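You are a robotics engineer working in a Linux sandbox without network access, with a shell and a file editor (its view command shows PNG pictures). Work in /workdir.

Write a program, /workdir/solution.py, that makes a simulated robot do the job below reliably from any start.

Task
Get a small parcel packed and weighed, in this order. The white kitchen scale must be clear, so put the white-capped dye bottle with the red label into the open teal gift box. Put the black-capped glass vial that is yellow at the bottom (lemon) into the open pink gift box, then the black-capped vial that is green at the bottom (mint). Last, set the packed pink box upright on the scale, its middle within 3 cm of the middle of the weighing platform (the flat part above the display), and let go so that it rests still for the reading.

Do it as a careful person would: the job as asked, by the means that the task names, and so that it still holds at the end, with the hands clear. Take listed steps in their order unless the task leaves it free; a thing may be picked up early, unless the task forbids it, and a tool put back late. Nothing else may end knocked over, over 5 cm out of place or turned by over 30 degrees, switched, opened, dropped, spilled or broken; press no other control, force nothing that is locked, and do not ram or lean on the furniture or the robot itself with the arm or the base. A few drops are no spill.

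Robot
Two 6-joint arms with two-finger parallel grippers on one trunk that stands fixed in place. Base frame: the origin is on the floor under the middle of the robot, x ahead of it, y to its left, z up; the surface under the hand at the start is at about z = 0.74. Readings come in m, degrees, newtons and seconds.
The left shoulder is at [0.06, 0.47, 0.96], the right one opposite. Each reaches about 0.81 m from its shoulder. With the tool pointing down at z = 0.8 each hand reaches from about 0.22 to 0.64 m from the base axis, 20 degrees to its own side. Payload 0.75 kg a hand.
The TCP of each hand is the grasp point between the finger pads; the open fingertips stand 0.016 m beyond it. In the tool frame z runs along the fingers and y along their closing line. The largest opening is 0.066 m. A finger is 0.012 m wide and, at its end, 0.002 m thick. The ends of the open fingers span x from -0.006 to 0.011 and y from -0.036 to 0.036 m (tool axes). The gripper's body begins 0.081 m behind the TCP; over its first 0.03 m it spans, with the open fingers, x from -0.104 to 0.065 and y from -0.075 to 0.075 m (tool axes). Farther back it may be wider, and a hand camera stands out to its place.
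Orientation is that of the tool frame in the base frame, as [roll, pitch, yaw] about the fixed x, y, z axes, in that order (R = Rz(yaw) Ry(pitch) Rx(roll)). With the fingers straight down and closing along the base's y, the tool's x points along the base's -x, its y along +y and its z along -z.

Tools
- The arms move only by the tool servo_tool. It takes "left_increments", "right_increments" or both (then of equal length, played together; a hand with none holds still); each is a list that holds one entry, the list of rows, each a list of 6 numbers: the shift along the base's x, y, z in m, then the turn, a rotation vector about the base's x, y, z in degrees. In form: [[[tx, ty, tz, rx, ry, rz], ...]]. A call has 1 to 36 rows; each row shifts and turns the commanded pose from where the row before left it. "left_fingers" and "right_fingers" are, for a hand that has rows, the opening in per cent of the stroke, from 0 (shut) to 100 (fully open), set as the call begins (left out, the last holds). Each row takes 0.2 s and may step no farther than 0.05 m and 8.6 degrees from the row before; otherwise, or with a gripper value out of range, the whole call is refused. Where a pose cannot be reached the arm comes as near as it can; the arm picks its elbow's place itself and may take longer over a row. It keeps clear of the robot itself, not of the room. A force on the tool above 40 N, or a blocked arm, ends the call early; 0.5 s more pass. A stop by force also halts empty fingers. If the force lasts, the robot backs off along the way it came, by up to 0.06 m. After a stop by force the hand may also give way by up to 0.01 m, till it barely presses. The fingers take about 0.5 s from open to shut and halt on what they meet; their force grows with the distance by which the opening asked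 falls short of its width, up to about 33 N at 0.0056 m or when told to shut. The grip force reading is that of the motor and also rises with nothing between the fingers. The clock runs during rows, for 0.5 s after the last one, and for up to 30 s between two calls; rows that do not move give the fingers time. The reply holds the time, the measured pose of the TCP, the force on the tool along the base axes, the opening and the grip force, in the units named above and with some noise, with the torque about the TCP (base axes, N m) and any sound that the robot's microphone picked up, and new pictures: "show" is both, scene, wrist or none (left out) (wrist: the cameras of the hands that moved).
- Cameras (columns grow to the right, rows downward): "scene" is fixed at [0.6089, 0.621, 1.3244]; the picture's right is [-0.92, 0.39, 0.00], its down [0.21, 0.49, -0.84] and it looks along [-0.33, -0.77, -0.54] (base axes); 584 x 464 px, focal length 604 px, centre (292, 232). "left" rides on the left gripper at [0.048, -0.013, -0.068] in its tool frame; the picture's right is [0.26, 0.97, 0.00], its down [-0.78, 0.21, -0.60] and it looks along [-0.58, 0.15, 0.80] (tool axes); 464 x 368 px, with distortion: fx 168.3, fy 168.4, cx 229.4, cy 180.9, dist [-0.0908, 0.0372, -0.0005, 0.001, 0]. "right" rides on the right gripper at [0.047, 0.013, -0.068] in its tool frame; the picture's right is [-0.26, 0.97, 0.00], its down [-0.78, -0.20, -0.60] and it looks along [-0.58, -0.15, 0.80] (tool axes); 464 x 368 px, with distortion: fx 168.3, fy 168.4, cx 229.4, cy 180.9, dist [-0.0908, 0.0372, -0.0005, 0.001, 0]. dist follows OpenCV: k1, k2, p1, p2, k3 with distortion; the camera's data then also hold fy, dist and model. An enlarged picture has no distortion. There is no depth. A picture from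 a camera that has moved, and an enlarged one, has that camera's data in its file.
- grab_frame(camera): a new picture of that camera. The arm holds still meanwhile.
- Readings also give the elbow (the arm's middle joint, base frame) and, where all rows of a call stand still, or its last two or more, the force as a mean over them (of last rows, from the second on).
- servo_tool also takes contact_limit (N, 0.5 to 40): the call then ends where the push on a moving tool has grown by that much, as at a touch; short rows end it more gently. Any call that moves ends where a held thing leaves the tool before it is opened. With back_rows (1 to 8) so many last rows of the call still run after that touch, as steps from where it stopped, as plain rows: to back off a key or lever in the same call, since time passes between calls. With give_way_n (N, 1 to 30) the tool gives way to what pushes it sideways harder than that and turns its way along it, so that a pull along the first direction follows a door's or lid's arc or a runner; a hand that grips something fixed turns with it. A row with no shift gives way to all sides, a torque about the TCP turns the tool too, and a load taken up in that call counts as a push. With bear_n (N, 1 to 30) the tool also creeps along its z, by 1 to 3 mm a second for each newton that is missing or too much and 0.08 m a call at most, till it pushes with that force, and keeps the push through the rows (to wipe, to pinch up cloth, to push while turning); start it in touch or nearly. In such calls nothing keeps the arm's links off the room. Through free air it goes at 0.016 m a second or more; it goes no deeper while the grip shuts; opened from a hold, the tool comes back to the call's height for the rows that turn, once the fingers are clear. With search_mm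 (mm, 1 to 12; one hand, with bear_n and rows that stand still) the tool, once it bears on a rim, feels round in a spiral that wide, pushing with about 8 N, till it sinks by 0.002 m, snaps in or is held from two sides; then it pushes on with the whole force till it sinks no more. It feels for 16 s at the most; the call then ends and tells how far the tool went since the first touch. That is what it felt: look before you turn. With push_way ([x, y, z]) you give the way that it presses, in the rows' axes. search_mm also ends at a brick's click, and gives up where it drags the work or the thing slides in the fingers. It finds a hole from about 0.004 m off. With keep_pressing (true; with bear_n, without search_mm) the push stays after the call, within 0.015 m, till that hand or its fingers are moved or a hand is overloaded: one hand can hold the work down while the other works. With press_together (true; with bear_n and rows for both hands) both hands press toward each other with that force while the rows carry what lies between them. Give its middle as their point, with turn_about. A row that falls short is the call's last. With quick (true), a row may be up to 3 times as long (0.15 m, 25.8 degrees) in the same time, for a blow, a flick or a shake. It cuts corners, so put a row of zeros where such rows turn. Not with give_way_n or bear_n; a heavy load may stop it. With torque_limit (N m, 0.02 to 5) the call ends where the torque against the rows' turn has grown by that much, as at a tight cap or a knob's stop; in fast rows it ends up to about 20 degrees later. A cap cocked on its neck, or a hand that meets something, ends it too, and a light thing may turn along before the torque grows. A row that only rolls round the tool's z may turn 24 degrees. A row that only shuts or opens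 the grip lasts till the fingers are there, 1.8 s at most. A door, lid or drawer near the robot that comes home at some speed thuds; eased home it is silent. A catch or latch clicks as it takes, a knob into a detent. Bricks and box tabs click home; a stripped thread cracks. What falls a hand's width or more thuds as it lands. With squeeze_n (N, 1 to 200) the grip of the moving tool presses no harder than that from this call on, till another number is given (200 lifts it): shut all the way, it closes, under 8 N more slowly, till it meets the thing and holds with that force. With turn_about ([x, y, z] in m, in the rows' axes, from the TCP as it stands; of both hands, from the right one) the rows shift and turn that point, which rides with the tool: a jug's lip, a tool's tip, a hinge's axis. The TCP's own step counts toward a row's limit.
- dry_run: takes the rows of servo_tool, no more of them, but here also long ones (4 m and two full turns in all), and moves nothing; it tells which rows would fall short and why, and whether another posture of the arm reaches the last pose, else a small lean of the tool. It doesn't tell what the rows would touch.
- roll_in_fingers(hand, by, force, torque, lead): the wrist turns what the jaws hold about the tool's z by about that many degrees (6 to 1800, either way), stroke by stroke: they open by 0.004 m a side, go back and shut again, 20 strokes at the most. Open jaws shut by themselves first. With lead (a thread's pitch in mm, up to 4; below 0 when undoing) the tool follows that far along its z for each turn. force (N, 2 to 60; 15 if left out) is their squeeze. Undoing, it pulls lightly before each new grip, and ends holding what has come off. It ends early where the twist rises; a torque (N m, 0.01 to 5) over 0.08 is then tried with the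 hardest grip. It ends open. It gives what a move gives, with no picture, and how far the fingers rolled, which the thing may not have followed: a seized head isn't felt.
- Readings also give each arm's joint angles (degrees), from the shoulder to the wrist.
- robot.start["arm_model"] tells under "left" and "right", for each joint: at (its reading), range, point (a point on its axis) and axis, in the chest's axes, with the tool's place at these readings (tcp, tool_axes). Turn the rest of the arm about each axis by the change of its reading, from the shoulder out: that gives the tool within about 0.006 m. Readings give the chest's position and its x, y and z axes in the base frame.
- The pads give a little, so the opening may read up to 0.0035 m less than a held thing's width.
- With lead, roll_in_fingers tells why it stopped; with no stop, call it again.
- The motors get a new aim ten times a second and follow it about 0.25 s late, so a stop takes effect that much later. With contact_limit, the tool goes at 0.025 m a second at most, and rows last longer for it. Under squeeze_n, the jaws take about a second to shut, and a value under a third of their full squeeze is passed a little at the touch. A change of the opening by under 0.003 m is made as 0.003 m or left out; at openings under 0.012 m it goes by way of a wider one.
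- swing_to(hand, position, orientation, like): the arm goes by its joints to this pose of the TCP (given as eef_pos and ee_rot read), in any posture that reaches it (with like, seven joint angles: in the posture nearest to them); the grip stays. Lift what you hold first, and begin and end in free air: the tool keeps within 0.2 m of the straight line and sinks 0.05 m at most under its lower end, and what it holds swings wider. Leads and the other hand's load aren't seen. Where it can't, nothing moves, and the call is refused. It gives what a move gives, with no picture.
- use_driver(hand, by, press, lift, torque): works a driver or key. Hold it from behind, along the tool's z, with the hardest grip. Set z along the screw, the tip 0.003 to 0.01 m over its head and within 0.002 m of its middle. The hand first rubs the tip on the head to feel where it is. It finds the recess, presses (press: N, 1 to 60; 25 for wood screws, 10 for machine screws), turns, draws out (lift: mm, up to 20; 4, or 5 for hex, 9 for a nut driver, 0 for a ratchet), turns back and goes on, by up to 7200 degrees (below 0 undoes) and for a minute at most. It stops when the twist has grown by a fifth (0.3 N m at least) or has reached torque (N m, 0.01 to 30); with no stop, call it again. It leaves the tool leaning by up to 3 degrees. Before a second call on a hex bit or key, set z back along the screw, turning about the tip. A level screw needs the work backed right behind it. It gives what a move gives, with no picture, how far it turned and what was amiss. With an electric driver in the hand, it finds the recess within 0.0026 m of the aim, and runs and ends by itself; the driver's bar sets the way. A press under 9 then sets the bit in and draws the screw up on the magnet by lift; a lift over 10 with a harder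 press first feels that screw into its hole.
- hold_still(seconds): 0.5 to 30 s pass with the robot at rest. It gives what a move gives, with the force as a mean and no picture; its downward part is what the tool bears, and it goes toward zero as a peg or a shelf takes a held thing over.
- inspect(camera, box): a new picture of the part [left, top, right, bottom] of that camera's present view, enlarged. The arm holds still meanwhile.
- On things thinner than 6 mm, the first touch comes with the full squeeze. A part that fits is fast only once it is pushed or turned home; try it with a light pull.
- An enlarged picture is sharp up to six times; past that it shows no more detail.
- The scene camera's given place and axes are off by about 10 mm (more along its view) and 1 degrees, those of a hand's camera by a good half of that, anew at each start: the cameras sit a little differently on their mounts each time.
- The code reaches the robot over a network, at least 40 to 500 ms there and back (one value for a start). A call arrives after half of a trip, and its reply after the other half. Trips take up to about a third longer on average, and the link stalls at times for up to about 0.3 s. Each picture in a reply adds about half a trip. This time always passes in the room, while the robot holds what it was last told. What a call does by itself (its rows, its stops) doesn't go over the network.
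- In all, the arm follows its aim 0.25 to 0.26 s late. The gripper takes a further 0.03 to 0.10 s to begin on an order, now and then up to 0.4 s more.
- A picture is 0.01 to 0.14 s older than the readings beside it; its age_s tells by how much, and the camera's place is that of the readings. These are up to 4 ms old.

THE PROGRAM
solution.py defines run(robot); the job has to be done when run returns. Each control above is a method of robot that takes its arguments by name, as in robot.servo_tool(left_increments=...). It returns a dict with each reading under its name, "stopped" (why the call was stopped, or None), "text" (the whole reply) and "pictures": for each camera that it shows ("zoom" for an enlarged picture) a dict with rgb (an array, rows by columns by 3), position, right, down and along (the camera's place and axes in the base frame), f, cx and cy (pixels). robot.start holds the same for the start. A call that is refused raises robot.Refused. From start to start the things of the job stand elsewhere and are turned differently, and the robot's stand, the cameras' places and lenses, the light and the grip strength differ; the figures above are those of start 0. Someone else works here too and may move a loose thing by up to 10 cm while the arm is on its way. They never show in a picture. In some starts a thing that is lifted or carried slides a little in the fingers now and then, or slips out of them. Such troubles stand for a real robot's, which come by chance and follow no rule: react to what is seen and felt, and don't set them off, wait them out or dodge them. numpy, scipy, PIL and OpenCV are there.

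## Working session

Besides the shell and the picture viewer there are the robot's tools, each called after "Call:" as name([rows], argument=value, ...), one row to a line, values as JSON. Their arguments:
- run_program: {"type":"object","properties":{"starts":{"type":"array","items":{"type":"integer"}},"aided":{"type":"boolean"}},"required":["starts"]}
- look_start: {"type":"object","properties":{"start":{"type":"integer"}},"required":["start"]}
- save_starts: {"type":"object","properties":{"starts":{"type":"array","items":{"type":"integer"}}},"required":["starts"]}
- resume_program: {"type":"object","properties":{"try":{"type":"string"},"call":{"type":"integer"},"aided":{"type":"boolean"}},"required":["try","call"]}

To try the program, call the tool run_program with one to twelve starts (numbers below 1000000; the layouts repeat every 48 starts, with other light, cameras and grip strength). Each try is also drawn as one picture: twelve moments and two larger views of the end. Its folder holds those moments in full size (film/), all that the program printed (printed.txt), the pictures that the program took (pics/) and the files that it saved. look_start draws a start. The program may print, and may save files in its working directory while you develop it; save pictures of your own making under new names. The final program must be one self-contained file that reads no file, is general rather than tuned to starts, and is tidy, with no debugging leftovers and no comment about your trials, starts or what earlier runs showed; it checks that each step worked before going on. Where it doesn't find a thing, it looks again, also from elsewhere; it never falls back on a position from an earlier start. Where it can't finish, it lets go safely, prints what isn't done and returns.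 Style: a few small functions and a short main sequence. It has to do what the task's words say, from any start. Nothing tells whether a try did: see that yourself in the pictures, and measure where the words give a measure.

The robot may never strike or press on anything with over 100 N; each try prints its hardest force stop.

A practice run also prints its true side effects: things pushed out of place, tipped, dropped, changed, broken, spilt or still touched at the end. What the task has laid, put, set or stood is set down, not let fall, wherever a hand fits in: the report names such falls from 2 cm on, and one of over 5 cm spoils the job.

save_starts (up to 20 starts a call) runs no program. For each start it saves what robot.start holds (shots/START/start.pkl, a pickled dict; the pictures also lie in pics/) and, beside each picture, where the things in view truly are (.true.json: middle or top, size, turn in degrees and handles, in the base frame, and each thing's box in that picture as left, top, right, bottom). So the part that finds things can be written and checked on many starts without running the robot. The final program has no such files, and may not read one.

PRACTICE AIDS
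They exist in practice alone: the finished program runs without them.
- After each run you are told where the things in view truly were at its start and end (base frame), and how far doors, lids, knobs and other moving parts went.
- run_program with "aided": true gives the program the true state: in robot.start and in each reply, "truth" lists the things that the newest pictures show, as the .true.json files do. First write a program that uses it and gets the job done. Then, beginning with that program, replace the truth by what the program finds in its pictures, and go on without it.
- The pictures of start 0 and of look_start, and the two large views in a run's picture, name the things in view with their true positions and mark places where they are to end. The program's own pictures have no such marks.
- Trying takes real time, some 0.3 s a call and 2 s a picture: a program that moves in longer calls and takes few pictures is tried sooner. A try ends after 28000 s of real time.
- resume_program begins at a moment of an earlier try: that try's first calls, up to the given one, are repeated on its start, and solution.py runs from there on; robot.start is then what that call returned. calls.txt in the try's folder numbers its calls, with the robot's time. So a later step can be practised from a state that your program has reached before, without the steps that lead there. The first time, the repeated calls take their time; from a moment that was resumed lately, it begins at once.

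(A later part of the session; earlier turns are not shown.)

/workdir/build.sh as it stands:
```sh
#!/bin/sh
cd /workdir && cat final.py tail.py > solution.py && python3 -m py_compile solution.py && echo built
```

```bash
cd /workdir && sed -n 800,1140p final.py; cat tail.py
```

```text
        for box in (self.pink, self.teal):
            if thing in self.small and box.pose:
                z[box.inset(points) > 0] = box.pose.p[2] + box.floor
        return np.c_[points[:, :2], z]

    def send(self, hand, pose):
        """Moves a hand to a pose above the table, with the other one out of its way."""
        if self.active is not hand:
            self.active.travel(self.active.rest, near=0.03)
        self.active = hand
        hand.travel(pose)

    def park(self):
        for _ in range(3):
            with suppress(Setback):
                self.active.withdraw()
                return self.active.travel(self.active.rest, near=0.03)

    # Looking

    def mask(self, camera, view, thing, point=None):
        """Hides what the robot covers and, if the thing's place is known, what the boxes cover of it."""
        view.uncover()
        screens = camera.screens()
        for box in (self.pink, self.teal):
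            if box.pose and box is not thing and point is not None:
                screens += [box.pose.out(box.surface())] if thing in self.large else box.screens(view.eye, point)
        for screen in screens:
            view.cover(screen)

    def in_sight(self, camera, view, thing):
        """Whether enough of the thing would show to tell if it's still at its place."""
        self.mask(camera, view, thing, thing.middle())
        uv, _ = view.across(thing.outline(thing.pose.into(view.eye)), thing.pose)
        return view.clear[view.index(uv)].mean() > 0.33

    def search(self, view, thing, centre, half, stances, margin):
        """Scores and rough poses of the thing within a rectangle round centre, best first."""
        tile = np.r_[np.minimum(half, 0.06), 0]
        spread = np.r_[half, 0] - tile
        offsets, found = grid(-tile, tile, max(1.25 * margin, 1.5 / view.pixels_per_metre(centre))), []
        for middle in centre + grid(-spread, spread, 0.12):
            places = self.ground(middle + offsets, thing)
            if not spread.any() or view.clear[view.index(view.project(places))].any():
                found.append(max((best_place(view, thing.outline(s.into(view.eye - places.mean(0))), places + s.p, s.R, margin)
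                                  for s in stances), key=lambda f: f[0]))
        return sorted(found, key=lambda f: -f[0])

    def fit_near(self, camera, view, thing, pose):
        """The best fit of the thing's outline at rest close to a pose, or under it."""
        rest = thing.stance(pose.R).shifted(self.ground(thing.middle(pose)[None], thing)[0])
        pose = rest.shifted(np.clip((pose.p - rest.p)[2], -thing.margin, thing.margin) * UP)
        middle = thing.middle(pose)
        if thing in self.small and view.pixels_per_metre(middle) < 1000 and view.colour([middle]) is not None:
            view = camera.close_up(view, middle)
        self.mask(camera, view, thing, middle)
        stances = [thing.stance(turn(UP, angle) @ pose.R) for angle in (0, -6, 6)]
        fits = []
        for rough in (self.search(view, thing, middle, np.full(2, 0.025), stances, thing.margin)[0][1], pose):
            rough = refine(view, thing.outline, rough, thing.slack * camera.doubt, 1.5 * thing.margin).pose
            fits.append(refine(view, thing.outline, rough, thing.slack * camera.doubt / 2, 0.5 * thing.margin))
        fit = max(fits, key=lambda f: f.worth - 4 * length(f.pose.p - pose.p))
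        fit.marks = thing.shows(view, fit.pose)
        # Anywhere but on the table, the glass mirrors pale ground and washes the label's colours out.
        if fit.marks and thing in self.small and self.ground(fit.pose.p[None], thing)[0, 2] == TABLE:
            fit.marks = thing.labelled(view, fit.pose)
        return fit

    def discover(self, camera, view, thing, areas):
        """Fits in these areas in which the thing's own marks show, and that no other thing accounts for."""
        def free(pose):
            ray, rivals = unit(thing.middle(pose) - view.eye), self.others(thing, *self.large) if thing in self.small else []
            return all(length(np.cross(ray, rival.middle() - view.eye)) > 0.016 for rival in rivals)

        for centre, half in areas:
            for stances, margin in thing.searches():
                self.mask(camera, view, thing)
                roughs = [rough for score, rough in self.search(view, thing, centre, half, stances, margin) if score > 0.2]
                for rough in [rough for rough in roughs if free(rough)][:3]:
                    for angle in thing.look_alikes:
                        fit = self.fit_near(camera, view, thing, Pose(rough.p, turn(UP, angle) @ rough.R))
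                        if fit.marks and fit.match > 0.55 and fit.worth > 0.42 and free(fit.pose):
                            yield fit

    def spot(self, camera, view, thing, wide=True):
        """Looks for a thing where it was last seen, then nearby, then everywhere. Notes its pose and returns the fit, if any."""
        best, areas = None, []
        if thing.pose:
            areas.append((thing.middle(), NEARBY))
            fit = self.fit_near(camera, view, thing, thing.pose)
            shift = length(level(thing.middle(fit.pose) - thing.middle()))
            if fit.match > 0.45 and fit.seen > 0.12 + 5 * shift and fit.marks is not False:
                best = fit
        if wide and not best:
            areas.append((WORK_MIDDLE, WORK_HALF))
        candidates = self.discover(camera, view, thing, areas)
        while (not best or best.match < 0.7) and (fit := next(candidates, None)):
            if not best or fit.match > best.match + 0.12:
                best = fit
        # From as far off as the scene camera, clutter may pass for a poor fit of a small thing.
        if best and (best.match > 0.78 or camera is not self.scene or thing in self.large):
            thing.seen_at(best.pose)
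            return best

    def watch(self, hand, thing):
        """Brings a thing, its contents and the large things near the hand up to date."""
        view, known = hand.view(), thing.pose
        for other in self.large if thing in self.small else (self.pink, self.teal):
            if other not in (thing, hand.load) and hand.range_to(other) < 0.25 and self.in_sight(hand, view, other):
                self.spot(hand, view, other, wide=False)
        in_sight = self.in_sight(hand, view, thing)
        if not (in_sight and self.spot(hand, view, thing, wide=False)):
            if (thing in self.large or not in_sight) and self.spot(self.scene, self.scene.view(), thing, wide=False):
                if length(thing.pose.p - known.p) < 0.022:
                    thing.seen_at(known)
            elif in_sight:
                raise Setback(f"the {thing.name} isn't where it was")
        for other in thing.contents if hand.load else ():
            if self.in_sight(hand, view, other):
                self.spot(hand, view, other, wide=False)

    def cameras(self, thing):
        """Cameras to look for a thing with, one after another: first as they stand, then from the lookouts."""
        yield self.active
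        yield self.scene
        for hand in sorted(self.hands, key=lambda h: h is not self.active):
            for lookout in (hand.lookouts_over(thing.middle()) if thing.pose else []) + hand.lookouts:
                self.send(hand, lookout)
                yield hand
            self.send(hand, hand.rest)
            yield self.scene

    def find(self, *things):
        """Looks till each of the things has been seen anew."""
        missing = list(things)
        for camera in self.cameras(things[-1]):
            view = camera.view()
            for thing in things:
                if thing in missing and self.spot(camera, view, thing):
                    missing.remove(thing)
                elif thing not in missing and self.in_sight(camera, view, thing):
                    self.spot(camera, view, thing, wide=False)
            if not missing:
                return
        raise Impasse(f"the {missing[0].name} can't be found")

    def calibrate(self, hand):
        """Measures an arm's errors by the large things. Returns its camera's last view, corrected."""
        for lookout in hand.lookouts:
            self.send(hand, lookout)
            view = hand.view()
            near = [thing for thing in self.large if not thing.pose or hand.range_to(thing) < 0.33]
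            if fits := [fit for thing in near if (fit := self.spot(hand, view, thing))]:
                hand.measure_lean(fits)
                break
        return hand.view_of(view.picture)

    def survey(self):
        """Finds the things, and the errors of both arms and of the scene camera."""
        for hand in self.hands:
            hand.travel(hand.rest, near=0.03)
        view = self.scene.view()
        sighted = {thing: thing.pose.p for thing in self.large + self.small if self.spot(self.scene, view, thing)}
        for hand in self.hands[::-1]:
            view = self.calibrate(hand)
            for thing in self.small:
                if not thing.pose:
                    self.spot(hand, view, thing)
        errors = [thing.pose.p - sighted[thing] for thing in self.large if self.spot(self.active, view, thing) and thing in sighted]
        self.scene.offset = np.median(errors or [np.zeros(3)], 0)
        for thing in sighted.keys() & self.small:
            thing.pose = thing.pose.shifted(self.scene.offset)
        missing = [thing for thing in self.large + self.small if not thing.pose]
        if missing:
            self.find(*missing)

    # Planning

    def obstacles(self, point, *but):
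        """What gives distances from each thing round a point. For work in it a box is hollow; on it, the scale is ground."""
        inside = {t: t in self.large and t.inset(point) > -0.005 for t in self.others(*but) if length(t.pose.p - point) < 0.3}
        return [partial(t.distance, hollow=within) for t, within in inside.items() if not (within and t is self.scale)]

    def room(self, points, obstacles):
        """The least distance from each set of points to the obstacles and to the robot's stand."""
        stand = np.maximum(points[..., 0] - STAND_FRONT, points[..., 2] - STAND_TOP)
        return np.min([stand] + [distance(points) for distance in obstacles], (0, -1))

    def strain(self, hand, p, R, points, obstacles):
        """The cost of having the tool at each of the places p: about 1 where reach or room run out."""
        stretch, bend, roll = hand.posture(p, R)
        cost = pinch(stretch, 0.5, FULL_STRETCH) + pinch(bend, 45, 15) + pinch(roll, 0, 95)
        if cost.min() < 2.5:
            points = points @ R.T
            points = points[points[:, 2] + p[..., 2].min() < TABLE + 0.15]
            cost = cost + pinch(self.room(p[..., None, :] + points, obstacles), 0.03, 0.004)
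        return cost

    def rate_grip(self, hand, thing, point, R, cost):
        """Adds to a grip's cost for strain, for a poor view, and for being like one that was tried before."""
        tool = thing.grasp(point, R)
        obstacles = self.obstacles(thing.pose.out(point), *([thing] if thing in self.small else thing.contents))
        cost += self.strain(hand, tool.p, R, hand_points(thing.opening), obstacles) + 0.2 * abs(R[2, 2] + 0.99)
        if thing in self.small and cost < 2.5:
            sight = np.linspace(thing.middle(), tool.out(LENS) + 0.03 * UP, 30)
            cost += 0.4 * (self.room(sight, obstacles) < 0.007)
        cost += 0.15 * sum(t is thing and h is hand and length(twist(R, tried)) < 25 for t, h, tried in self.tried)
        return cost, hand, point, tool

    def plan_place(self, hand, axes, hold, thing, target):
        """The cost, the tool's pose and the fall that is left, of the best place for a thing taken with these axes."""
        spots, costs = target.spots()
        held = hold.out(thing.surface())
        points = np.vstack([hand_points(thing.width + 0.02), held])
        obstacles = self.obstacles(target.pose.p, thing, *thing.contents)
        ways = [(turn(UP, angle) @ axes, 0) for angle in range(-150, 151, 10)]
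        if lying(axes @ hold.R):
            ways = [(tool_axes(heading, tilt), fall) for heading in range(-150, 151, 15) for tilt in range(0, 41, 10)
                    for fall in (0, 0.008, 0.015, 0.025, 0.035)]
        best, here = (np.inf, None, 0), hand.pose().p
        for R, fall in ways:
            p = spots + fall * UP - level(R @ thing.middle(hold)) - (held @ R.T)[:, 2].min() * UP
            cost = costs + pinch(length(twist(axes, R)), 0, 200) + (fall / 0.032) ** 2 + 0.5 * np.minimum(length(level(p - here)), 0.05)
            if target is self.scale:  # a box that stands askew reaches toward the button
                cost += 0.3 * np.sin(np.radians(2 * bearing(target.pose.R.T @ R @ hold.R[:, 0]))) ** 2
            if cost.min() < best[0]:
                cost += self.strain(hand, p, R, points, obstacles)
            if cost.min() < best[0]:
                best = (cost.min(), Pose(p[cost.argmin()], R), fall)
        return best

    def plan(self, thing, target, hands):
        """The hand, the point on the thing and the tool's orientation to take it with, and the tool's pose at the target."""
        grips = [min((self.rate_grip(hand, thing, *grip) for grip in alike), key=lambda g: g[0])
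                 for hand in hands for alike in thing.grips()]
        least, plan = 4, None
        for cost, hand, point, tool in sorted(grips, key=lambda g: g[0]):
            if cost < min(0.8 * least, 2.5):
                more, goal, _ = self.plan_place(hand, tool.R, tool.inverse() * thing.pose, thing, target)
                if cost + more < least:
                    least, plan = cost + more, (hand, point, tool.R, goal)
        if not plan:
            raise Setback(f"there's no way in sight to bring the {thing.name} to the {target.name}")
        return plan

    def carry_height(self, hand, goal):
        """How high the hand has to be on its way: a box stays low if nothing is in its path."""
        start, thing = hand.taken_at, hand.load
        if thing in self.small:
            return TRAVEL_HEIGHT
        low = max(start.p[2], goal.p[2]) + 0.035
        way = [Pose(start.p + s * (goal.p - start.p), turn(twist(start.R, goal.R), s) @ start.R) for s in np.linspace(0, 1, 9)]
        swept = np.vstack([(pose.at_height(low) * hand.hold).out(thing.surface()) for pose in way])
        return low if self.room(swept, self.obstacles((start.p + goal.p) / 2, thing, self.scale, *thing.contents)) > 0.012 else TRAVEL_HEIGHT + 0.015


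# ---------------------------------------------------------------- the steps

def take(bench, thing, target):
    """Closes in on a thing by eye, and grips it. Returns the hand."""
    hand, point, R, goal = bench.plan(thing, target, bench.hands)
    if thing in bench.large:  # once held, it blocks the camera's view of the target
        bench.send(hand, goal.plumb().backed_off())
        bench.watch(hand, target)
    bench.send(hand, thing.grasp(point, R).backed_off())
    hand.step(gap=thing.opening)
    bench.watch(hand, thing)
    hand, point, R, _ = bench.plan(thing, target, [hand])
    bench.tried.append((thing, hand, R))
    hand.travel(thing.grasp(point, R).at_height(TRAVEL_HEIGHT), near=0.01)
    for height, near in ((0.065, 0.008), (0.03, 0.003)):
        aim = thing.grasp(point, R)
        hand.sink(aim.shifted(height * UP), near)
        bench.watch(hand, thing)
        if length(thing.grasp(point, R).p - aim.p) > 0.018:
            raise Setback(f"the {thing.name} has moved")
    hand.sink(thing.grasp(point, R), 0.003)
    hand.grip(thing, point)
    return hand


def put(bench, hand, target):
    """Carries what the hand holds to the target, and sets it down there."""
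    def aim():
        cost, goal, fall = bench.plan_place(hand, hand.taken_at.R, hand.hold, thing, target)
        if cost > 3:
            raise Setback(f"the {hand.name} hand has no room at the {target.name}")
        return goal, fall

    thing = hand.load
    goal, fall = aim()
    height = bench.carry_height(hand, goal)
    hand.travel(goal.backed_off() if thing in bench.small else goal.at_height(height), height)
    for _ in range(4):
        bench.watch(hand, target)
        goal, fall = aim()
        now = hand.pose()
        if length(level(goal.p - now.p)) < 0.012 and length(twist(now.R, hand.within_reach(goal.at_height(height)).R)) < 15:
            break
        hand.travel(goal.at_height(height), height, near=0.008)
    if fall:
        hand.sink(goal, 0.003)
    else:
        hand.touch_down(goal)
    hand.release()
    hand.travel((goal if thing in bench.small else goal.plumb()).backed_off())


def bring(bench, thing, target):
    """Gets a thing into or onto its target, till a new look shows that it's there."""
    for attempt in range(TRIES):
        try:
            if attempt:
                bench.active.withdraw()
                bench.find(target, thing)
                if target.bears(thing):
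                    target.contents.append(thing)
                    return
            put(bench, take(bench, thing, target), target)
        except Setback as setback:
            print(f"Trying again: {setback}")
    raise Impasse(f"the {thing.name} doesn't get to the {target.name}")


def run(robot):
    bench = Bench(robot)
    steps = [(bench.bottle, bench.teal), (bench.lemon, bench.pink), (bench.mint, bench.pink), (bench.pink, bench.scale)]
    try:
        bench.survey()
        while steps:
            bring(bench, *steps[0])
            steps.pop(0)
        print("The parcel is packed and stands on the scale.")
    except (Impasse, Setback, robot.Refused) as trouble:
        print(f"Stopped, as {trouble}. Not done:", "; ".join(f"{a.name} to {b.name}" for a, b in steps))
    bench.park()


# ======================= dev harness =======================
import pickle as _pk, sys as _sys, traceback as _tb, time as _time
_run = run
_LOG, _OUT, _TR = [], [], {}
def _say(*a):
    _OUT.append(f'[{len(_LOG)}] ' + ' '.join(str(x) for x in a))
def _note(r):
    T = r.get('truth')
    if T:
        for t in T:
            n = {'kitchen scale': 'scale', 'red dye bottle': 'dye bottle', 'lemon scent vial': 'lemon vial', 'mint scent vial': 'mint vial'}.get(t['name'])
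            if t['name'] == 'gift box':
                c = np.array(t['centre'])
                n = 'teal box' if c[0] > .44 and c[1] > 0 else 'pink box'
            if n:
                if n in _TR and length(np.array(t['centre']) - _TR[n]['centre']) > .002 and not any(h.load and (h.load.name == n or h.load.name == 'pink box' and 'vial' in n) for h in _H): _say('TRUTH moved', n, _TR[n]['centre'], '->', t['centre'], t.get('foot_top_z'), t.get('tilt'))
                _TR[n] = t
_H, _W = [], {}
class _Proxy:
    def __init__(s, robot): s._r = robot; s.start = robot.start; s.Refused = robot.Refused; _LOG.append(('start', {}, robot.start)); _note(robot.start)
    def __getattr__(s, k):
        def f(**kw):
            w = _time.time(); r = getattr(s._r, k)(**kw); _W[k] = _W.get(k, 0) + _time.time() - w; _LOG.append((k, kw, r)); _note(r)
            if k == 'servo_tool':
                h = 'left' if 'left_increments' in kw else 'right'; d = np.sum(kw[h + '_increments'][0], 0)
                _say('  mv', h[0], (d[:3] * 1000).round(1), f'{length(d[3:]):.0f}d', kw.get(h + '_fingers', ''), '->', (np.array(r[h + '_eef_pos']) * 1000).round(1), 'F', np.round(r[h + '_ft_force']), 'gap', r[h + '_finger_gap'], f"t{r['t']:.0f}", r['stopped'] or '')
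            return r
        return f
def _wrap(owner, name, after):
    f = owner[name] if isinstance(owner, dict) else getattr(owner, name)
    def g(*a, **k):
        t0 = _time.process_time(); r = f(*a, **k); after(r, _time.process_time() - t0, *a, **k); return r
    if isinstance(owner, dict): owner[name] = g
    else: setattr(owner, name, g)
def _fit(r, dt, b, cam, view, thing, *a, **k):
    t = _TR.get(thing.name); e = ''
    if t: e = ((thing.middle(r.pose) - t['centre']) * 1000).round(0)
    _say(' fit', cam.name, thing.name, f'm{r.match:.2f} s{r.seen:.2f}', r.marks, r.pose.p.round(3), 'err', e, 'tilt', np.degrees(r.pose.R[:2, 2]).round(1), f'yaw{bearing(r.pose.R[:, 0]):.0f}')
_wrap(Bench, 'fit_near', _fit)
_wrap(Bench, 'search', lambda r, dt, b, v, thing, c, rad, *a: rad[0] > .03 and _say(' search', thing.name, rad[0], [round(float(x[0]), 2) for x in r[:4]], f'{dt:.1f}s'))
_wrap(Bench, 'spot', lambda r, dt, b, cam, v, thing, *a, **k: _say('SPOT', cam.name, thing.name, r and f'm{r.match:.2f} s{r.seen:.2f} {r.pose.p.round(3)} ' + ('LYING ' if lying(r.pose.R) else '') + (str(((thing.middle(r.pose) - _TR[thing.name]['centre']) * 1000).round(0)) if thing.name in _TR else '')))
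_wrap(Bench, 'plan', lambda r, dt, b, thing, *a: _say('PLAN', thing.name, r[0].name, f'head{bearing(r[2][:, 1]) - 90:.0f} tilt{np.degrees(np.arccos(min(1, -r[2][2, 2]))):.0f} {dt:.1f}s'))
_wrap(Bench, 'plan_place', lambda r, dt, b, hand, axes, hold, thing, *a: hand.load and _say('PLACE', thing.name, f'{r[0]:.2f}', r[1] and r[1].p.round(3), r[1] and f'head{bearing(r[1].R[:, 1]) - 90:.0f}', 'fall', r[2]))
_wrap(Hand, 'measure_lean', lambda r, dt, h, *a: _say('LEAN', h.name, h.lean.round(1), round(h.rise * 1000, 1), 'mount', (h.offset * 1000).round(1)))
_wrap(Hand, '__init__', lambda r, dt, h, *a: _H.append(h))
_wrap(Hand, 'grip', lambda r, dt, h, t, pt: _say('GRIP', t.name, h.gap(), (h.pose().into(t.pose.out(pt)) * 1000).round(1)))
_wrap(Hand, 'touch_down', lambda r, dt, h, g: _say('TOUCH', h.load.name, ((h.pose().p - g.p) * 1000).round(1)))
_wrap(Bench, 'carry_height', lambda r, dt, *a: r != TRAVEL_HEIGHT and _say('CARRY', round(r, 3)))
_print = print
def print(*a): _say('PRINT', *a); _print(*a)
def run(robot):
    try: _run(_Proxy(robot))
    except BaseException as e: _say(_tb.format_exc()); _print(_tb.format_exc()[-600:])
    finally:
        _say('WALL', _W, _time.process_time())
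        if type(robot).__name__ != 'Replay':
            open('dev.txt', 'w').write('\n'.join(_OUT) + '\n'); _pk.dump(_LOG, open('log.pkl', 'wb'))
```

```bash
cd /workdir && ./build.sh
```

```text
built
```

Call:
run_program(starts=[29,30,31,32,33,34,35,37,38,39,40,41], aided=true)

```text
start 29: the program ran to its end; ended at 175 s after 138 calls; force stops 0; side effects: none; picture: runs/013_start29/film.png
truly, at the start (base frame, m): red dye bottle middle [0.358, 0.15, 0.792], turned -90.0 degrees; gift box middle [0.563, 0.156, 0.788], turned -161.0 degrees; lemon scent vial middle [0.48, 0.02, 0.768], turned -90.0 degrees; gift box middle [0.278, -0.095, 0.788], turned 91.0 degrees; mint scent vial middle [0.42, -0.23, 0.768], turned -90.0 degrees; kitchen scale pan top [0.358, 0.15, 0.758], turned -90.0 degrees; red dye lid middle [0.358, 0.15, 0.833], turned to -0.0 degrees (shut 0.0, open 165.0); bottle cap middle [0.358, 0.15, 0.823], turned -90.0 degrees; kitchen scale middle [0.34, 0.15, 0.749], turned -90.0 degrees; vial cap middle [0.48, 0.02, 0.793], turned -90.0 degrees; kitchen scale tare button middle [0.254, 0.095, 0.759], slid to -0.0 (shut 0.0, open 0.002); vial cap middle [0.42, -0.23, 0.793], turned -90.0 degrees; spare cup middle [0.53, -0.26, 0.763], turned -90.0 degrees
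truly, at the end (base frame, m): red dye bottle middle [0.558, 0.169, 0.778], turned -130.0 degrees; gift box middle [0.563, 0.156, 0.788], turned -161.0 degrees; lemon scent vial middle [0.378, 0.156, 0.79], turned -138.0 degrees; gift box middle [0.37, 0.154, 0.806], turned 92.0 degrees; mint scent vial middle [0.356, 0.191, 0.79], turned -13.0 degrees; kitchen scale pan top [0.358, 0.15, 0.758], turned -90.0 degrees; vial cap middle [0.356, 0.191, 0.815], turned -13.0 degrees; vial cap middle [0.378, 0.156, 0.815], turned -138.0 degrees; kitchen scale middle [0.34, 0.15, 0.749], turned -90.0 degrees; measuring jug middle [0.515, -0.525, 0.812], turned -90.0 degrees; kitchen scale tare button middle [0.254, 0.095, 0.759], slid to -0.0 (shut 0.0, open 0.002); spare cup middle [0.515, -0.36, 0.763], turned -90.0 degrees; spare cup middle [0.53, -0.26, 0.763], turned -90.0 degrees
truly, parts that move: red dye lid turns from 0 (shut) to 165 (open) degrees: -0 at the start, -0 to -0 on the way, -0 at the end; kitchen scale tare button slides from 0 (shut) to 2 (open) mm: -0 at the start, -0 to -0 on the way, -0 at the end; mould lid turns from 0 (shut) to 172 (open) degrees: -0 at the start, -0 to -0 on the way, -0 at the end
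The parcel is packed and stands on the scale.

start 30: the program ran to its end; ended at 212 s after 140 calls; force stops 0; side effects: none; picture: runs/013_start30/film.png
truly, at the start (base frame, m): red dye bottle middle [0.358, 0.15, 0.792], turned -90.0 degrees; gift box middle [0.556, 0.206, 0.788], turned -62.0 degrees; lemon scent vial middle [0.48, 0.02, 0.768], turned -90.0 degrees; gift box middle [0.34, -0.081, 0.788], turned 53.0 degrees; mint scent vial middle [0.42, -0.23, 0.768], turned -90.0 degrees; kitchen scale pan top [0.358, 0.15, 0.758], turned -90.0 degrees; red dye lid middle [0.358, 0.15, 0.833], turned to -0.0 degrees (shut 0.0, open 165.0); bottle cap middle [0.358, 0.15, 0.823], turned -90.0 degrees; vial cap middle [0.42, -0.23, 0.793], turned -90.0 degrees; kitchen scale middle [0.34, 0.15, 0.749], turned -90.0 degrees; kitchen scale tare button middle [0.254, 0.095, 0.759], slid to -0.0 (shut 0.0, open 0.002); vial cap middle [0.48, 0.02, 0.793], turned -90.0 degrees; spare cup middle [0.53, -0.26, 0.763], turned -90.0 degrees; stir stick middle [0.59, -0.14, 0.741], turned 70.0 degrees; spare cup middle [0.515, -0.36, 0.763], turned -90.0 degrees
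truly, at the end (base frame, m): red dye bottle middle [0.549, 0.216, 0.778], turned -101.0 degrees; gift box middle [0.556, 0.206, 0.788], turned -62.0 degrees; lemon scent vial middle [0.36, 0.161, 0.79], turned -43.0 degrees; gift box middle [0.36, 0.152, 0.806], turned 83.0 degrees; mint scent vial middle [0.353, 0.135, 0.79], turned -37.0 degrees; kitchen scale pan top [0.358, 0.15, 0.758], turned -90.0 degrees; vial cap middle [0.36, 0.161, 0.815], turned -43.0 degrees; vial cap middle [0.353, 0.135, 0.815], turned -37.0 degrees; kitchen scale middle [0.34, 0.15, 0.749], turned -90.0 degrees; kitchen scale tare button middle [0.254, 0.095, 0.759], slid to -0.0 (shut 0.0, open 0.002); measuring jug middle [0.515, -0.525, 0.812], turned -90.0 degrees; spare cup middle [0.515, -0.36, 0.763], turned -90.0 degrees; red dye lid middle [0.549, 0.217, 0.819], turned to -0.0 degrees (shut 0.0, open 165.0); bottle cap middle [0.549, 0.216, 0.809], turned -101.0 degrees; spare cup middle [0.53, -0.26, 0.763], turned -90.0 degrees
truly, parts that move: red dye lid turns from 0 (shut) to 165 (open) degrees: -0 at the start, -0 to 0.1 on the way, -0 at the end; kitchen scale tare button slides from 0 (shut) to 2 (open) mm: -0 at the start, -0 to -0 on the way, -0 at the end; mould lid turns from 0 (shut) to 172 (open) degrees: -0 at the start, -0 to -0 on the way, -0 at the end
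The parcel is packed and stands on the scale.

start 31: the program ran to its end; ended at 179 s after 138 calls; force stops 0; side effects: none; picture: runs/013_start31/film.png
truly, at the start (base frame, m): red dye bottle middle [0.358, 0.2, 0.792], turned -90.0 degrees; gift box middle [0.588, 0.191, 0.788], turned -94.0 degrees; lemon scent vial middle [0.48, 0.07, 0.768], turned -90.0 degrees; gift box middle [0.321, -0.061, 0.788], turned -10.0 degrees; mint scent vial middle [0.42, -0.18, 0.768], turned -90.0 degrees; kitchen scale pan top [0.358, 0.2, 0.758], turned -90.0 degrees; red dye lid middle [0.358, 0.2, 0.833], turned to -0.0 degrees (shut 0.0, open 165.0); bottle cap middle [0.358, 0.2, 0.823], turned -90.0 degrees; kitchen scale tare button middle [0.254, 0.145, 0.759], slid to -0.0 (shut 0.0, open 0.002); vial cap middle [0.42, -0.18, 0.793], turned -90.0 degrees; kitchen scale middle [0.34, 0.2, 0.749], turned -90.0 degrees; vial cap middle [0.48, 0.07, 0.793], turned -90.0 degrees; spare cup middle [0.53, -0.21, 0.763], turned -90.0 degrees; stir stick middle [0.59, -0.09, 0.741], turned 70.0 degrees
truly, at the end (base frame, m): red dye bottle middle [0.576, 0.194, 0.778], turned -71.0 degrees; gift box middle [0.588, 0.191, 0.788], turned -94.0 degrees; lemon scent vial middle [0.354, 0.21, 0.79], turned -119.0 degrees; gift box middle [0.362, 0.203, 0.806], turned 11.0 degrees; mint scent vial middle [0.373, 0.179, 0.79], turned -29.0 degrees; kitchen scale pan top [0.358, 0.2, 0.758], turned -90.0 degrees; vial cap middle [0.354, 0.21, 0.815], turned -119.0 degrees; vial cap middle [0.373, 0.179, 0.815], turned -29.0 degrees; kitchen scale middle [0.34, 0.2, 0.749], turned -90.0 degrees; kitchen scale tare button middle [0.254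, 0.145, 0.759], slid to -0.0 (shut 0.0, open 0.002); measuring jug middle [0.515, -0.475, 0.812], turned -90.0 degrees; spare cup middle [0.515, -0.31, 0.763], turned -90.0 degrees
truly, parts that move: red dye lid turns from 0 (shut) to 165 (open) degrees: -0 at the start, -0 to -0 on the way, -0 at the end; kitchen scale tare button slides from 0 (shut) to 2 (open) mm: -0 at the start, -0 to -0 on the way, -0 at the end; mould lid turns from 0 (shut) to 172 (open) degrees: -0 at the start, -0 to -0 on the way, -0 at the end
The parcel is packed and stands on the scale.

start 32: the program ran to its end; ended at 262 s after 169 calls; force stops 0; side effects: none; picture: runs/013_start32/film.png
truly, at the start (base frame, m): red dye bottle middle [0.358, 0.15, 0.792], turned -90.0 degrees; gift box middle [0.555, 0.188, 0.788], turned 70.0 degrees; lemon scent vial middle [0.48, 0.02, 0.768], turned -90.0 degrees; gift box middle [0.314, -0.105, 0.788], turned -60.0 degrees; mint scent vial middle [0.42, -0.23, 0.768], turned -90.0 degrees; kitchen scale pan top [0.358, 0.15, 0.758], turned -90.0 degrees; red dye lid middle [0.358, 0.15, 0.833], turned to -0.0 degrees (shut 0.0, open 165.0); bottle cap middle [0.358, 0.15, 0.823], turned -90.0 degrees; kitchen scale middle [0.34, 0.15, 0.749], turned -90.0 degrees; kitchen scale tare button middle [0.254, 0.095, 0.759], slid to -0.0 (shut 0.0, open 0.002); vial cap middle [0.48, 0.02, 0.793], turned -90.0 degrees; vial cap middle [0.42, -0.23, 0.793], turned -90.0 degrees; spare cup middle [0.53, -0.26, 0.763], turned -90.0 degrees
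truly, at the end (base frame, m): red dye bottle middle [0.541, 0.191, 0.778], turned -60.0 degrees; gift box middle [0.555, 0.188, 0.788], turned 70.0 degrees; lemon scent vial middle [0.339, 0.144, 0.772], turned -89.0 degrees; gift box middle [0.355, 0.147, 0.806], turned -91.0 degrees; mint scent vial middle [0.39, 0.153, 0.79], turned -132.0 degrees; kitchen scale pan top [0.358, 0.15, 0.758], turned -90.0 degrees; vial cap middle [0.39, 0.153, 0.815], turned -132.0 degrees; vial cap middle [0.314, 0.144, 0.771], turned -89.0 degrees; kitchen scale middle [0.34, 0.15, 0.749], turned -90.0 degrees; kitchen scale tare button middle [0.254, 0.095, 0.759], slid to -0.0 (shut 0.0, open 0.002); measuring jug middle [0.515, -0.525, 0.812], turned -90.0 degrees; spare cup middle [0.515, -0.36, 0.763], turned -90.0 degrees; red dye lid middle [0.541, 0.19, 0.819], turned to -0.0 degrees (shut 0.0, open 165.0); bottle cap middle [0.541, 0.191, 0.809], turned -60.0 degrees; spare cup middle [0.53, -0.26, 0.763], turned -90.0 degrees
truly, parts that move: red dye lid turns from 0 (shut) to 165 (open) degrees: -0 at the start, -0 to -0 on the way, -0 at the end; kitchen scale tare button slides from 0 (shut) to 2 (open) mm: -0 at the start, -0 to -0 on the way, -0 at the end; mould lid turns from 0 (shut) to 172 (open) degrees: -0 at the start, -0 to -0 on the way, -0 at the end
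Trying again: the lemon vial has slipped out
The parcel is packed and stands on the scale.

start 33: the program ran to its end; ended at 171 s after 139 calls; force stops 0; side effects: none; picture: runs/013_start33/film.png
truly, at the start (base frame, m): red dye bottle middle [0.358, 0.15, 0.792], turned -90.0 degrees; gift box middle [0.556, 0.169, 0.788], turned -77.0 degrees; lemon scent vial middle [0.48, 0.02, 0.768], turned -90.0 degrees; gift box middle [0.269, -0.122, 0.788], turned -148.0 degrees; mint scent vial middle [0.42, -0.23, 0.768], turned -90.0 degrees; kitchen scale pan top [0.358, 0.15, 0.758], turned -90.0 degrees; red dye lid middle [0.358, 0.15, 0.833], turned to -0.0 degrees (shut 0.0, open 165.0); bottle cap middle [0.358, 0.15, 0.823], turned -90.0 degrees; measuring jug middle [0.515, -0.525, 0.812], turned -90.0 degrees; kitchen scale tare button middle [0.254, 0.095, 0.759], slid to -0.0 (shut 0.0, open 0.002); kitchen scale middle [0.34, 0.15, 0.749], turned -90.0 degrees; spare cup middle [0.515, -0.36, 0.763], turned -90.0 degrees; lamp head middle [0.754, -0.53, 1.025], turned to 0.2 degrees (shut 0.0, open 45.0); vial cap middle [0.48, 0.02, 0.793], turned -90.0 degrees; vial cap middle [0.42, -0.23, 0.793], turned -90.0 degrees; spare cup middle [0.53, -0.26, 0.763], turned -90.0 degrees
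truly, at the end (base frame, m): red dye bottle middle [0.565, 0.156, 0.778], turned -50.0 degrees; gift box middle [0.556, 0.169, 0.788], turned -77.0 degrees; lemon scent vial middle [0.363, 0.142, 0.79], turned -148.0 degrees; gift box middle [0.353, 0.145, 0.806], turned -178.0 degrees; mint scent vial middle [0.318, 0.148, 0.79], turned -118.0 degrees; kitchen scale pan top [0.358, 0.15, 0.758], turned -90.0 degrees; vial cap middle [0.318, 0.148, 0.815], turned -118.0 degrees; vial cap middle [0.363, 0.142, 0.815], turned -148.0 degrees; kitchen scale middle [0.34, 0.15, 0.749], turned -90.0 degrees; measuring jug middle [0.515, -0.525, 0.812], turned -90.0 degrees; kitchen scale tare button middle [0.254, 0.095, 0.759], slid to -0.0 (shut 0.0, open 0.002); spare cup middle [0.515, -0.36, 0.763], turned -90.0 degrees; spare cup middle [0.53, -0.26, 0.763], turned -90.0 degrees
truly, parts that move: red dye lid turns from 0 (shut) to 165 (open) degrees: -0 at the start, -0 to 1 on the way, 0 at the end; kitchen scale tare button slides from 0 (shut) to 2 (open) mm: -0 at the start, -0 to -0 on the way, -0 at the end; lamp head turns from 0 (shut) to 45 (open) degrees: 0.2 at the start, 0.2 to 0.2 on the way, 0.2 at the end; mould lid turns from 0 (shut) to 172 (open) degrees: -0 at the start, -0 to -0 on the way, -0 at the end
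The parcel is packed and stands on the scale.

start 34: the program ran to its end; ended at 182 s after 136 calls; force stops 0; side effects: none; picture: runs/013_start34/film.png
truly, at the start (base frame, m): red dye bottle middle [0.358, 0.1, 0.792], turned -90.0 degrees; gift box middle [0.576, 0.162, 0.788], turned 133.0 degrees; lemon scent vial middle [0.48, -0.03, 0.768], turned -90.0 degrees; gift box middle [0.287, -0.109, 0.788], turned -104.0 degrees; mint scent vial middle [0.42, -0.28, 0.768], turned -90.0 degrees; kitchen scale pan top [0.358, 0.1, 0.758], turned -90.0 degrees; red dye lid middle [0.358, 0.1, 0.833], turned to -0.0 degrees (shut 0.0, open 165.0); bottle cap middle [0.358, 0.1, 0.823], turned -90.0 degrees; vial cap middle [0.42, -0.28, 0.793], turned -90.0 degrees; kitchen scale middle [0.34, 0.1, 0.749], turned -90.0 degrees; vial cap middle [0.48, -0.03, 0.793], turned -90.0 degrees; kitchen scale tare button middle [0.254, 0.045, 0.759], slid to -0.0 (shut 0.0, open 0.002); spare cup middle [0.53, -0.31, 0.763], turned -90.0 degrees; stir stick middle [0.59, -0.19, 0.741], turned 70.0 degrees; spare cup middle [0.515, -0.41, 0.763], turned -90.0 degrees
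truly, at the end (base frame, m): red dye bottle middle [0.565, 0.17, 0.778], turned -80.0 degrees; gift box middle [0.576, 0.162, 0.788], turned 133.0 degrees; lemon scent vial middle [0.36, 0.131, 0.79], turned -41.0 degrees; gift box middle [0.36, 0.098, 0.806], turned -84.0 degrees; mint scent vial middle [0.363, 0.085, 0.79], turned -21.0 degrees; kitchen scale pan top [0.358, 0.1, 0.758], turned -90.0 degrees; vial cap middle [0.36, 0.131, 0.815], turned -41.0 degrees; vial cap middle [0.363, 0.085, 0.815], turned -21.0 degrees; spare cup middle [0.515, -0.41, 0.763], turned -90.0 degrees; kitchen scale middle [0.34, 0.1, 0.749], turned -90.0 degrees; measuring jug middle [0.515, -0.575, 0.812], turned -90.0 degrees; spare cup middle [0.53, -0.31, 0.763], turned -90.0 degrees; kitchen scale tare button middle [0.254, 0.045, 0.759], slid to -0.0 (shut 0.0, open 0.002)
truly, parts that move: red dye lid turns from 0 (shut) to 165 (open) degrees: -0 at the start, -0 to -0 on the way, -0 at the end; kitchen scale tare button slides from 0 (shut) to 2 (open) mm: -0 at the start, -0 to -0 on the way, -0 at the end; mould lid turns from 0 (shut) to 172 (open) degrees: -0 at the start, -0 to -0 on the way, -0 at the end
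The parcel is packed and stands on the scale.

start 35: the program ran to its end; ended at 182 s after 137 calls; force stops 0; side effects: none; picture: runs/013_start35/film.png
truly, at the start (base frame, m): red dye bottle middle [0.308, 0.15, 0.792], turned -90.0 degrees; gift box middle [0.53, 0.147, 0.788], turned 171.0 degrees; lemon scent vial middle [0.43, 0.02, 0.768], turned -90.0 degrees; gift box middle [0.282, -0.099, 0.788], turned 121.0 degrees; mint scent vial middle [0.37, -0.23, 0.768], turned -90.0 degrees; kitchen scale pan top [0.308, 0.15, 0.758], turned -90.0 degrees; red dye lid middle [0.308, 0.15, 0.833], turned to -0.0 degrees (shut 0.0, open 165.0); bottle cap middle [0.308, 0.15, 0.823], turned -90.0 degrees; vial cap middle [0.37, -0.23, 0.793], turned -90.0 degrees; kitchen scale middle [0.29, 0.15, 0.749], turned -90.0 degrees; vial cap middle [0.43, 0.02, 0.793], turned -90.0 degrees; kitchen scale tare button middle [0.204, 0.095, 0.759], slid to -0.0 (shut 0.0, open 0.002); spare cup middle [0.48, -0.26, 0.763], turned -90.0 degrees; stir stick middle [0.54, -0.14, 0.741], turned 70.0 degrees; glass mixing bowl middle [0.735, 0.335, 0.783], turned -90.0 degrees
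truly, at the end (base frame, m): red dye bottle middle [0.514, 0.147, 0.778], turned -39.0 degrees; gift box middle [0.53, 0.147, 0.788], turned 171.0 degrees; lemon scent vial middle [0.318, 0.158, 0.79], turned -142.0 degrees; gift box middle [0.308, 0.15, 0.806], turned 91.0 degrees; mint scent vial middle [0.286, 0.147, 0.79], turned -119.0 degrees; vial cap middle [0.286, 0.147, 0.815], turned -119.0 degrees; vial cap middle [0.318, 0.158, 0.815], turned -142.0 degrees; measuring jug middle [0.465, -0.525, 0.812], turned -90.0 degrees; kitchen scale middle [0.29, 0.15, 0.749], turned -90.0 degrees; spare cup middle [0.465, -0.36, 0.763], turned -90.0 degrees; kitchen scale tare button middle [0.204, 0.095, 0.759], slid to -0.0 (shut 0.0, open 0.002); spare cup middle [0.48, -0.26, 0.763], turned -90.0 degrees; red dye lid middle [0.514, 0.147, 0.819], turned to -0.0 degrees (shut 0.0, open 165.0); bottle cap middle [0.514, 0.147, 0.809], turned -39.0 degrees
truly, parts that move: red dye lid turns from 0 (shut) to 165 (open) degrees: -0 at the start, -0 to -0 on the way, -0 at the end; kitchen scale tare button slides from 0 (shut) to 2 (open) mm: -0 at the start, -0 to -0 on the way, -0 at the end; mould lid turns from 0 (shut) to 172 (open) degrees: -0 at the start, -0 to -0 on the way, -0 at the end
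The parcel is packed and stands on the scale.

start 37: the program ran to its end; ended at 171 s after 143 calls; force stops 0; side effects: none; picture: runs/013_start37/film.png
truly, at the start (base frame, m): red dye bottle middle [0.358, 0.15, 0.792], turned -90.0 degrees; gift box middle [0.533, 0.172, 0.788], turned 93.0 degrees; lemon scent vial middle [0.48, 0.02, 0.768], turned -90.0 degrees; gift box middle [0.269, -0.086, 0.788], turned 32.0 degrees; mint scent vial middle [0.42, -0.23, 0.768], turned -90.0 degrees; kitchen scale pan top [0.358, 0.15, 0.758], turned -90.0 degrees; red dye lid middle [0.358, 0.15, 0.833], turned to -0.0 degrees (shut 0.0, open 165.0); bottle cap middle [0.358, 0.15, 0.823], turned -90.0 degrees; measuring jug middle [0.515, -0.525, 0.812], turned -90.0 degrees; kitchen scale tare button middle [0.254, 0.095, 0.759], slid to -0.0 (shut 0.0, open 0.002); kitchen scale middle [0.34, 0.15, 0.749], turned -90.0 degrees; spare cup middle [0.515, -0.36, 0.763], turned -90.0 degrees; lamp head middle [0.754, -0.53, 1.025], turned to 0.2 degrees (shut 0.0, open 45.0); vial cap middle [0.48, 0.02, 0.793], turned -90.0 degrees; vial cap middle [0.42, -0.23, 0.793], turned -90.0 degrees; spare cup middle [0.53, -0.26, 0.763], turned -90.0 degrees
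truly, at the end (base frame, m): red dye bottle middle [0.517, 0.174, 0.778], turned -41.0 degrees; gift box middle [0.533, 0.172, 0.788], turned 93.0 degrees; lemon scent vial middle [0.367, 0.163, 0.79], turned -63.0 degrees; gift box middle [0.366, 0.15, 0.806], turned 82.0 degrees; mint scent vial middle [0.371, 0.125, 0.79], turned -15.0 degrees; kitchen scale pan top [0.358, 0.15, 0.758], turned -90.0 degrees; vial cap middle [0.367, 0.163, 0.815], turned -63.0 degrees; vial cap middle [0.371, 0.125, 0.815], turned -15.0 degrees; kitchen scale middle [0.34, 0.15, 0.749], turned -90.0 degrees; kitchen scale tare button middle [0.254, 0.095, 0.759], slid to -0.0 (shut 0.0, open 0.002); measuring jug middle [0.515, -0.525, 0.812], turned -90.0 degrees; spare cup middle [0.515, -0.36, 0.763], turned -90.0 degrees; red dye lid middle [0.516, 0.173, 0.819], turned to -0.0 degrees (shut 0.0, open 165.0); bottle cap middle [0.517, 0.174, 0.809], turned -41.0 degrees; spare cup middle [0.53, -0.26, 0.763], turned -90.0 degrees
truly, parts that move: red dye lid turns from 0 (shut) to 165 (open) degrees: -0 at the start, -0 to 0.1 on the way, -0 at the end; kitchen scale tare button slides from 0 (shut) to 2 (open) mm: -0 at the start, -0 to -0 on the way, -0 at the end; lamp head turns from 0 (shut) to 45 (open) degrees: 0.2 at the start, 0.2 to 0.2 on the way, 0.2 at the end; mould lid turns from 0 (shut) to 172 (open) degrees: -0 at the start, -0 to -0 on the way, -0 at the end
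The parcel is packed and stands on the scale.

start 38: the program ran to its end; ended at 204 s after 144 calls; force stops 0; side effects: none; picture: runs/013_start38/film.png
truly, at the start (base frame, m): red dye bottle middle [0.408, 0.1, 0.792], turned -90.0 degrees; gift box middle [0.612, 0.153, 0.788], turned 11.0 degrees; lemon scent vial middle [0.53, -0.03, 0.768], turned -90.0 degrees; gift box middle [0.343, -0.169, 0.788], turned 164.0 degrees; mint scent vial middle [0.47, -0.28, 0.768], turned -90.0 degrees; kitchen scale pan top [0.408, 0.1, 0.758], turned -90.0 degrees; red dye lid middle [0.408, 0.1, 0.833], turned to -0.0 degrees (shut 0.0, open 165.0); bottle cap middle [0.408, 0.1, 0.823], turned -90.0 degrees; kitchen scale tare button middle [0.304, 0.045, 0.759], slid to -0.0 (shut 0.0, open 0.002); vial cap middle [0.47, -0.28, 0.793], turned -90.0 degrees; kitchen scale middle [0.39, 0.1, 0.749], turned -90.0 degrees; vial cap middle [0.53, -0.03, 0.793], turned -90.0 degrees; spare cup middle [0.58, -0.31, 0.763], turned -90.0 degrees
truly, at the end (base frame, m): red dye bottle middle [0.599, 0.159, 0.778], turned -71.0 degrees; gift box middle [0.612, 0.153, 0.788], turned 11.0 degrees; lemon scent vial middle [0.418, 0.136, 0.79], turned -70.0 degrees; gift box middle [0.414, 0.099, 0.806], turned -96.0 degrees; mint scent vial middle [0.417, 0.087, 0.79], turned -9.0 degrees; kitchen scale pan top [0.408, 0.1, 0.758], turned -90.0 degrees; vial cap middle [0.418, 0.136, 0.815], turned -70.0 degrees; vial cap middle [0.417, 0.087, 0.815], turned -9.0 degrees; spare cup middle [0.565, -0.41, 0.763], turned -90.0 degrees; kitchen scale middle [0.39, 0.1, 0.749], turned -90.0 degrees; measuring jug middle [0.565, -0.575, 0.812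], turned -90.0 degrees
truly, parts that move: red dye lid turns from 0 (shut) to 165 (open) degrees: -0 at the start, -0 to -0 on the way, -0 at the end; kitchen scale tare button slides from 0 (shut) to 2 (open) mm: -0 at the start, -0 to -0 on the way, -0 at the end; mould lid turns from 0 (shut) to 172 (open) degrees: -0 at the start, -0 to -0 on the way, -0 at the end
The parcel is packed and stands on the scale.

start 39: the program ran to its end; ended at 162 s after 131 calls; force stops 0; side effects: none; picture: runs/013_start39/film.png
truly, at the start (base frame, m): red dye bottle middle [0.308, 0.15, 0.792], turned -90.0 degrees; gift box middle [0.499, 0.149, 0.788], turned -11.0 degrees; lemon scent vial middle [0.43, 0.02, 0.768], turned -90.0 degrees; gift box middle [0.295, -0.056, 0.788], turned -18.0 degrees; mint scent vial middle [0.37, -0.23, 0.768], turned -90.0 degrees; kitchen scale pan top [0.308, 0.15, 0.758], turned -90.0 degrees; red dye lid middle [0.308, 0.15, 0.833], turned to -0.0 degrees (shut 0.0, open 165.0); bottle cap middle [0.308, 0.15, 0.823], turned -90.0 degrees; vial cap middle [0.37, -0.23, 0.793], turned -90.0 degrees; vial cap middle [0.43, 0.02, 0.793], turned -90.0 degrees; kitchen scale middle [0.29, 0.15, 0.749], turned -90.0 degrees; spare cup middle [0.48, -0.26, 0.763], turned -90.0 degrees; kitchen scale tare button middle [0.204, 0.095, 0.759], slid to -0.0 (shut 0.0, open 0.002); stir stick middle [0.54, -0.14, 0.741], turned 70.0 degrees; spare cup middle [0.465, -0.36, 0.763], turned -90.0 degrees; mould lid middle [0.682, -0.061, 0.774], turned to -0.0 degrees (shut 0.0, open 172.0)
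truly, at the end (base frame, m): red dye bottle middle [0.481, 0.15, 0.778], turned -61.0 degrees; gift box middle [0.499, 0.149, 0.788], turned -11.0 degrees; lemon scent vial middle [0.318, 0.142, 0.79], turned -78.0 degrees; gift box middle [0.309, 0.151, 0.806], turned 2.0 degrees; mint scent vial middle [0.296, 0.174, 0.79], turned -27.0 degrees; kitchen scale pan top [0.308, 0.15, 0.758], turned -90.0 degrees; vial cap middle [0.296, 0.174, 0.815], turned -27.0 degrees; vial cap middle [0.318, 0.142, 0.815], turned -78.0 degrees; measuring jug middle [0.465, -0.525, 0.812], turned -90.0 degrees; kitchen scale middle [0.29, 0.15, 0.749], turned -90.0 degrees; spare cup middle [0.465, -0.36, 0.763], turned -90.0 degrees; kitchen scale tare button middle [0.204, 0.095, 0.759], slid to -0.0 (shut 0.0, open 0.002); red dye lid middle [0.481, 0.15, 0.819], turned to -0.0 degrees (shut 0.0, open 165.0); bottle cap middle [0.481, 0.15, 0.809], turned -61.0 degrees
truly, parts that move: red dye lid turns from 0 (shut) to 165 (open) degrees: -0 at the start, -0 to 0.2 on the way, -0 at the end; kitchen scale tare button slides from 0 (shut) to 2 (open) mm: -0 at the start, -0 to -0 on the way, -0 at the end; mould lid turns from 0 (shut) to 172 (open) degrees: -0 at the start, -0 to -0 on the way, -0 at the end
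The parcel is packed and stands on the scale.

start 40: the program ran to its end; ended at 186 s after 145 calls; force stops 0; side effects: none; picture: runs/013_start40/film.png
truly, at the start (base frame, m): red dye bottle middle [0.308, 0.15, 0.792], turned -90.0 degrees; gift box middle [0.514, 0.251, 0.788], turned -51.0 degrees; lemon scent vial middle [0.43, 0.02, 0.768], turned -90.0 degrees; gift box middle [0.317, -0.128, 0.788], turned -168.0 degrees; mint scent vial middle [0.37, -0.23, 0.768], turned -90.0 degrees; kitchen scale pan top [0.308, 0.15, 0.758], turned -90.0 degrees; red dye lid middle [0.308, 0.15, 0.833], turned to -0.0 degrees (shut 0.0, open 165.0); bottle cap middle [0.308, 0.15, 0.823], turned -90.0 degrees; vial cap middle [0.37, -0.23, 0.793], turned -90.0 degrees; kitchen scale middle [0.29, 0.15, 0.749], turned -90.0 degrees; vial cap middle [0.43, 0.02, 0.793], turned -90.0 degrees; kitchen scale tare button middle [0.204, 0.095, 0.759], slid to -0.0 (shut 0.0, open 0.002); spare cup middle [0.48, -0.26, 0.763], turned -90.0 degrees; stir stick middle [0.54, -0.14, 0.741], turned 70.0 degrees; spare cup middle [0.465, -0.36, 0.763], turned -90.0 degrees
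truly, at the end (base frame, m): red dye bottle middle [0.527, 0.237, 0.778], turned -90.0 degrees; gift box middle [0.514, 0.251, 0.788], turned -51.0 degrees; lemon scent vial middle [0.312, 0.186, 0.79], turned -58.0 degrees; gift box middle [0.309, 0.151, 0.806], turned -96.0 degrees; mint scent vial middle [0.309, 0.148, 0.79], turned -86.0 degrees; kitchen scale pan top [0.308, 0.15, 0.758], turned -90.0 degrees; vial cap middle [0.312, 0.186, 0.815], turned -58.0 degrees; vial cap middle [0.309, 0.148, 0.815], turned -86.0 degrees; measuring jug middle [0.465, -0.525, 0.812], turned -90.0 degrees; kitchen scale middle [0.29, 0.15, 0.749], turned -90.0 degrees; spare cup middle [0.465, -0.36, 0.763], turned -90.0 degrees; kitchen scale tare button middle [0.204, 0.095, 0.759], slid to -0.0 (shut 0.0, open 0.002); spare cup middle [0.48, -0.26, 0.763], turned -90.0 degrees; red dye lid middle [0.526, 0.237, 0.819], turned to -0.0 degrees (shut 0.0, open 165.0); bottle cap middle [0.527, 0.237, 0.809], turned -90.0 degrees
truly, parts that move: red dye lid turns from 0 (shut) to 165 (open) degrees: -0 at the start, -0 to 0.2 on the way, -0 at the end; kitchen scale tare button slides from 0 (shut) to 2 (open) mm: -0 at the start, -0 to -0 on the way, -0 at the end; mould lid turns from 0 (shut) to 172 (open) degrees: -0 at the start, -0 to -0 on the way, -0 at the end
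The parcel is packed and stands on the scale.

start 41: the program ran to its end; ended at 195 s after 137 calls; force stops 0; side effects: none; picture: runs/013_start41/film.png
truly, at the start (base frame, m): red dye bottle middle [0.358, 0.1, 0.792], turned -90.0 degrees; gift box middle [0.594, 0.109, 0.788], turned 80.0 degrees; lemon scent vial middle [0.48, -0.03, 0.768], turned -90.0 degrees; gift box middle [0.272, -0.106, 0.788], turned -105.0 degrees; mint scent vial middle [0.42, -0.28, 0.768], turned -90.0 degrees; kitchen scale pan top [0.358, 0.1, 0.758], turned -90.0 degrees; red dye lid middle [0.358, 0.1, 0.833], turned to -0.0 degrees (shut 0.0, open 165.0); bottle cap middle [0.358, 0.1, 0.823], turned -90.0 degrees; kitchen scale middle [0.34, 0.1, 0.749], turned -90.0 degrees; vial cap middle [0.42, -0.28, 0.793], turned -90.0 degrees; kitchen scale tare button middle [0.254, 0.045, 0.759], slid to -0.0 (shut 0.0, open 0.002); vial cap middle [0.48, -0.03, 0.793], turned -90.0 degrees; spare cup middle [0.53, -0.31, 0.763], turned -90.0 degrees; stir stick middle [0.59, -0.19, 0.741], turned 70.0 degrees; spare cup middle [0.515, -0.41, 0.763], turned -90.0 degrees
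truly, at the end (base frame, m): red dye bottle middle [0.587, 0.115, 0.778], turned -5.0 degrees; gift box middle [0.594, 0.109, 0.788], turned 80.0 degrees; lemon scent vial middle [0.394, 0.106, 0.79], turned -141.0 degrees; gift box middle [0.364, 0.102, 0.806], turned -175.0 degrees; mint scent vial middle [0.351, 0.104, 0.79], turned -109.0 degrees; kitchen scale pan top [0.358, 0.1, 0.758], turned -90.0 degrees; vial cap middle [0.351, 0.104, 0.815], turned -109.0 degrees; vial cap middle [0.394, 0.106, 0.815], turned -141.0 degrees; spare cup middle [0.515, -0.41, 0.763], turned -90.0 degrees; measuring jug middle [0.515, -0.575, 0.812], turned -90.0 degrees; kitchen scale middle [0.34, 0.1, 0.749], turned -90.0 degrees; spare cup middle [0.53, -0.31, 0.763], turned -90.0 degrees; kitchen scale tare button middle [0.254, 0.045, 0.759], slid to -0.0 (shut 0.0, open 0.002)
truly, parts that move: red dye lid turns from 0 (shut) to 165 (open) degrees: -0 at the start, -0 to -0 on the way, -0 at the end; kitchen scale tare button slides from 0 (shut) to 2 (open) mm: -0 at the start, -0 to -0 on the way, -0 at the end; mould lid turns from 0 (shut) to 172 (open) degrees: -0 at the start, -0 to -0 on the way, -0 at the end
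The parcel is packed and stands on the scale.
```

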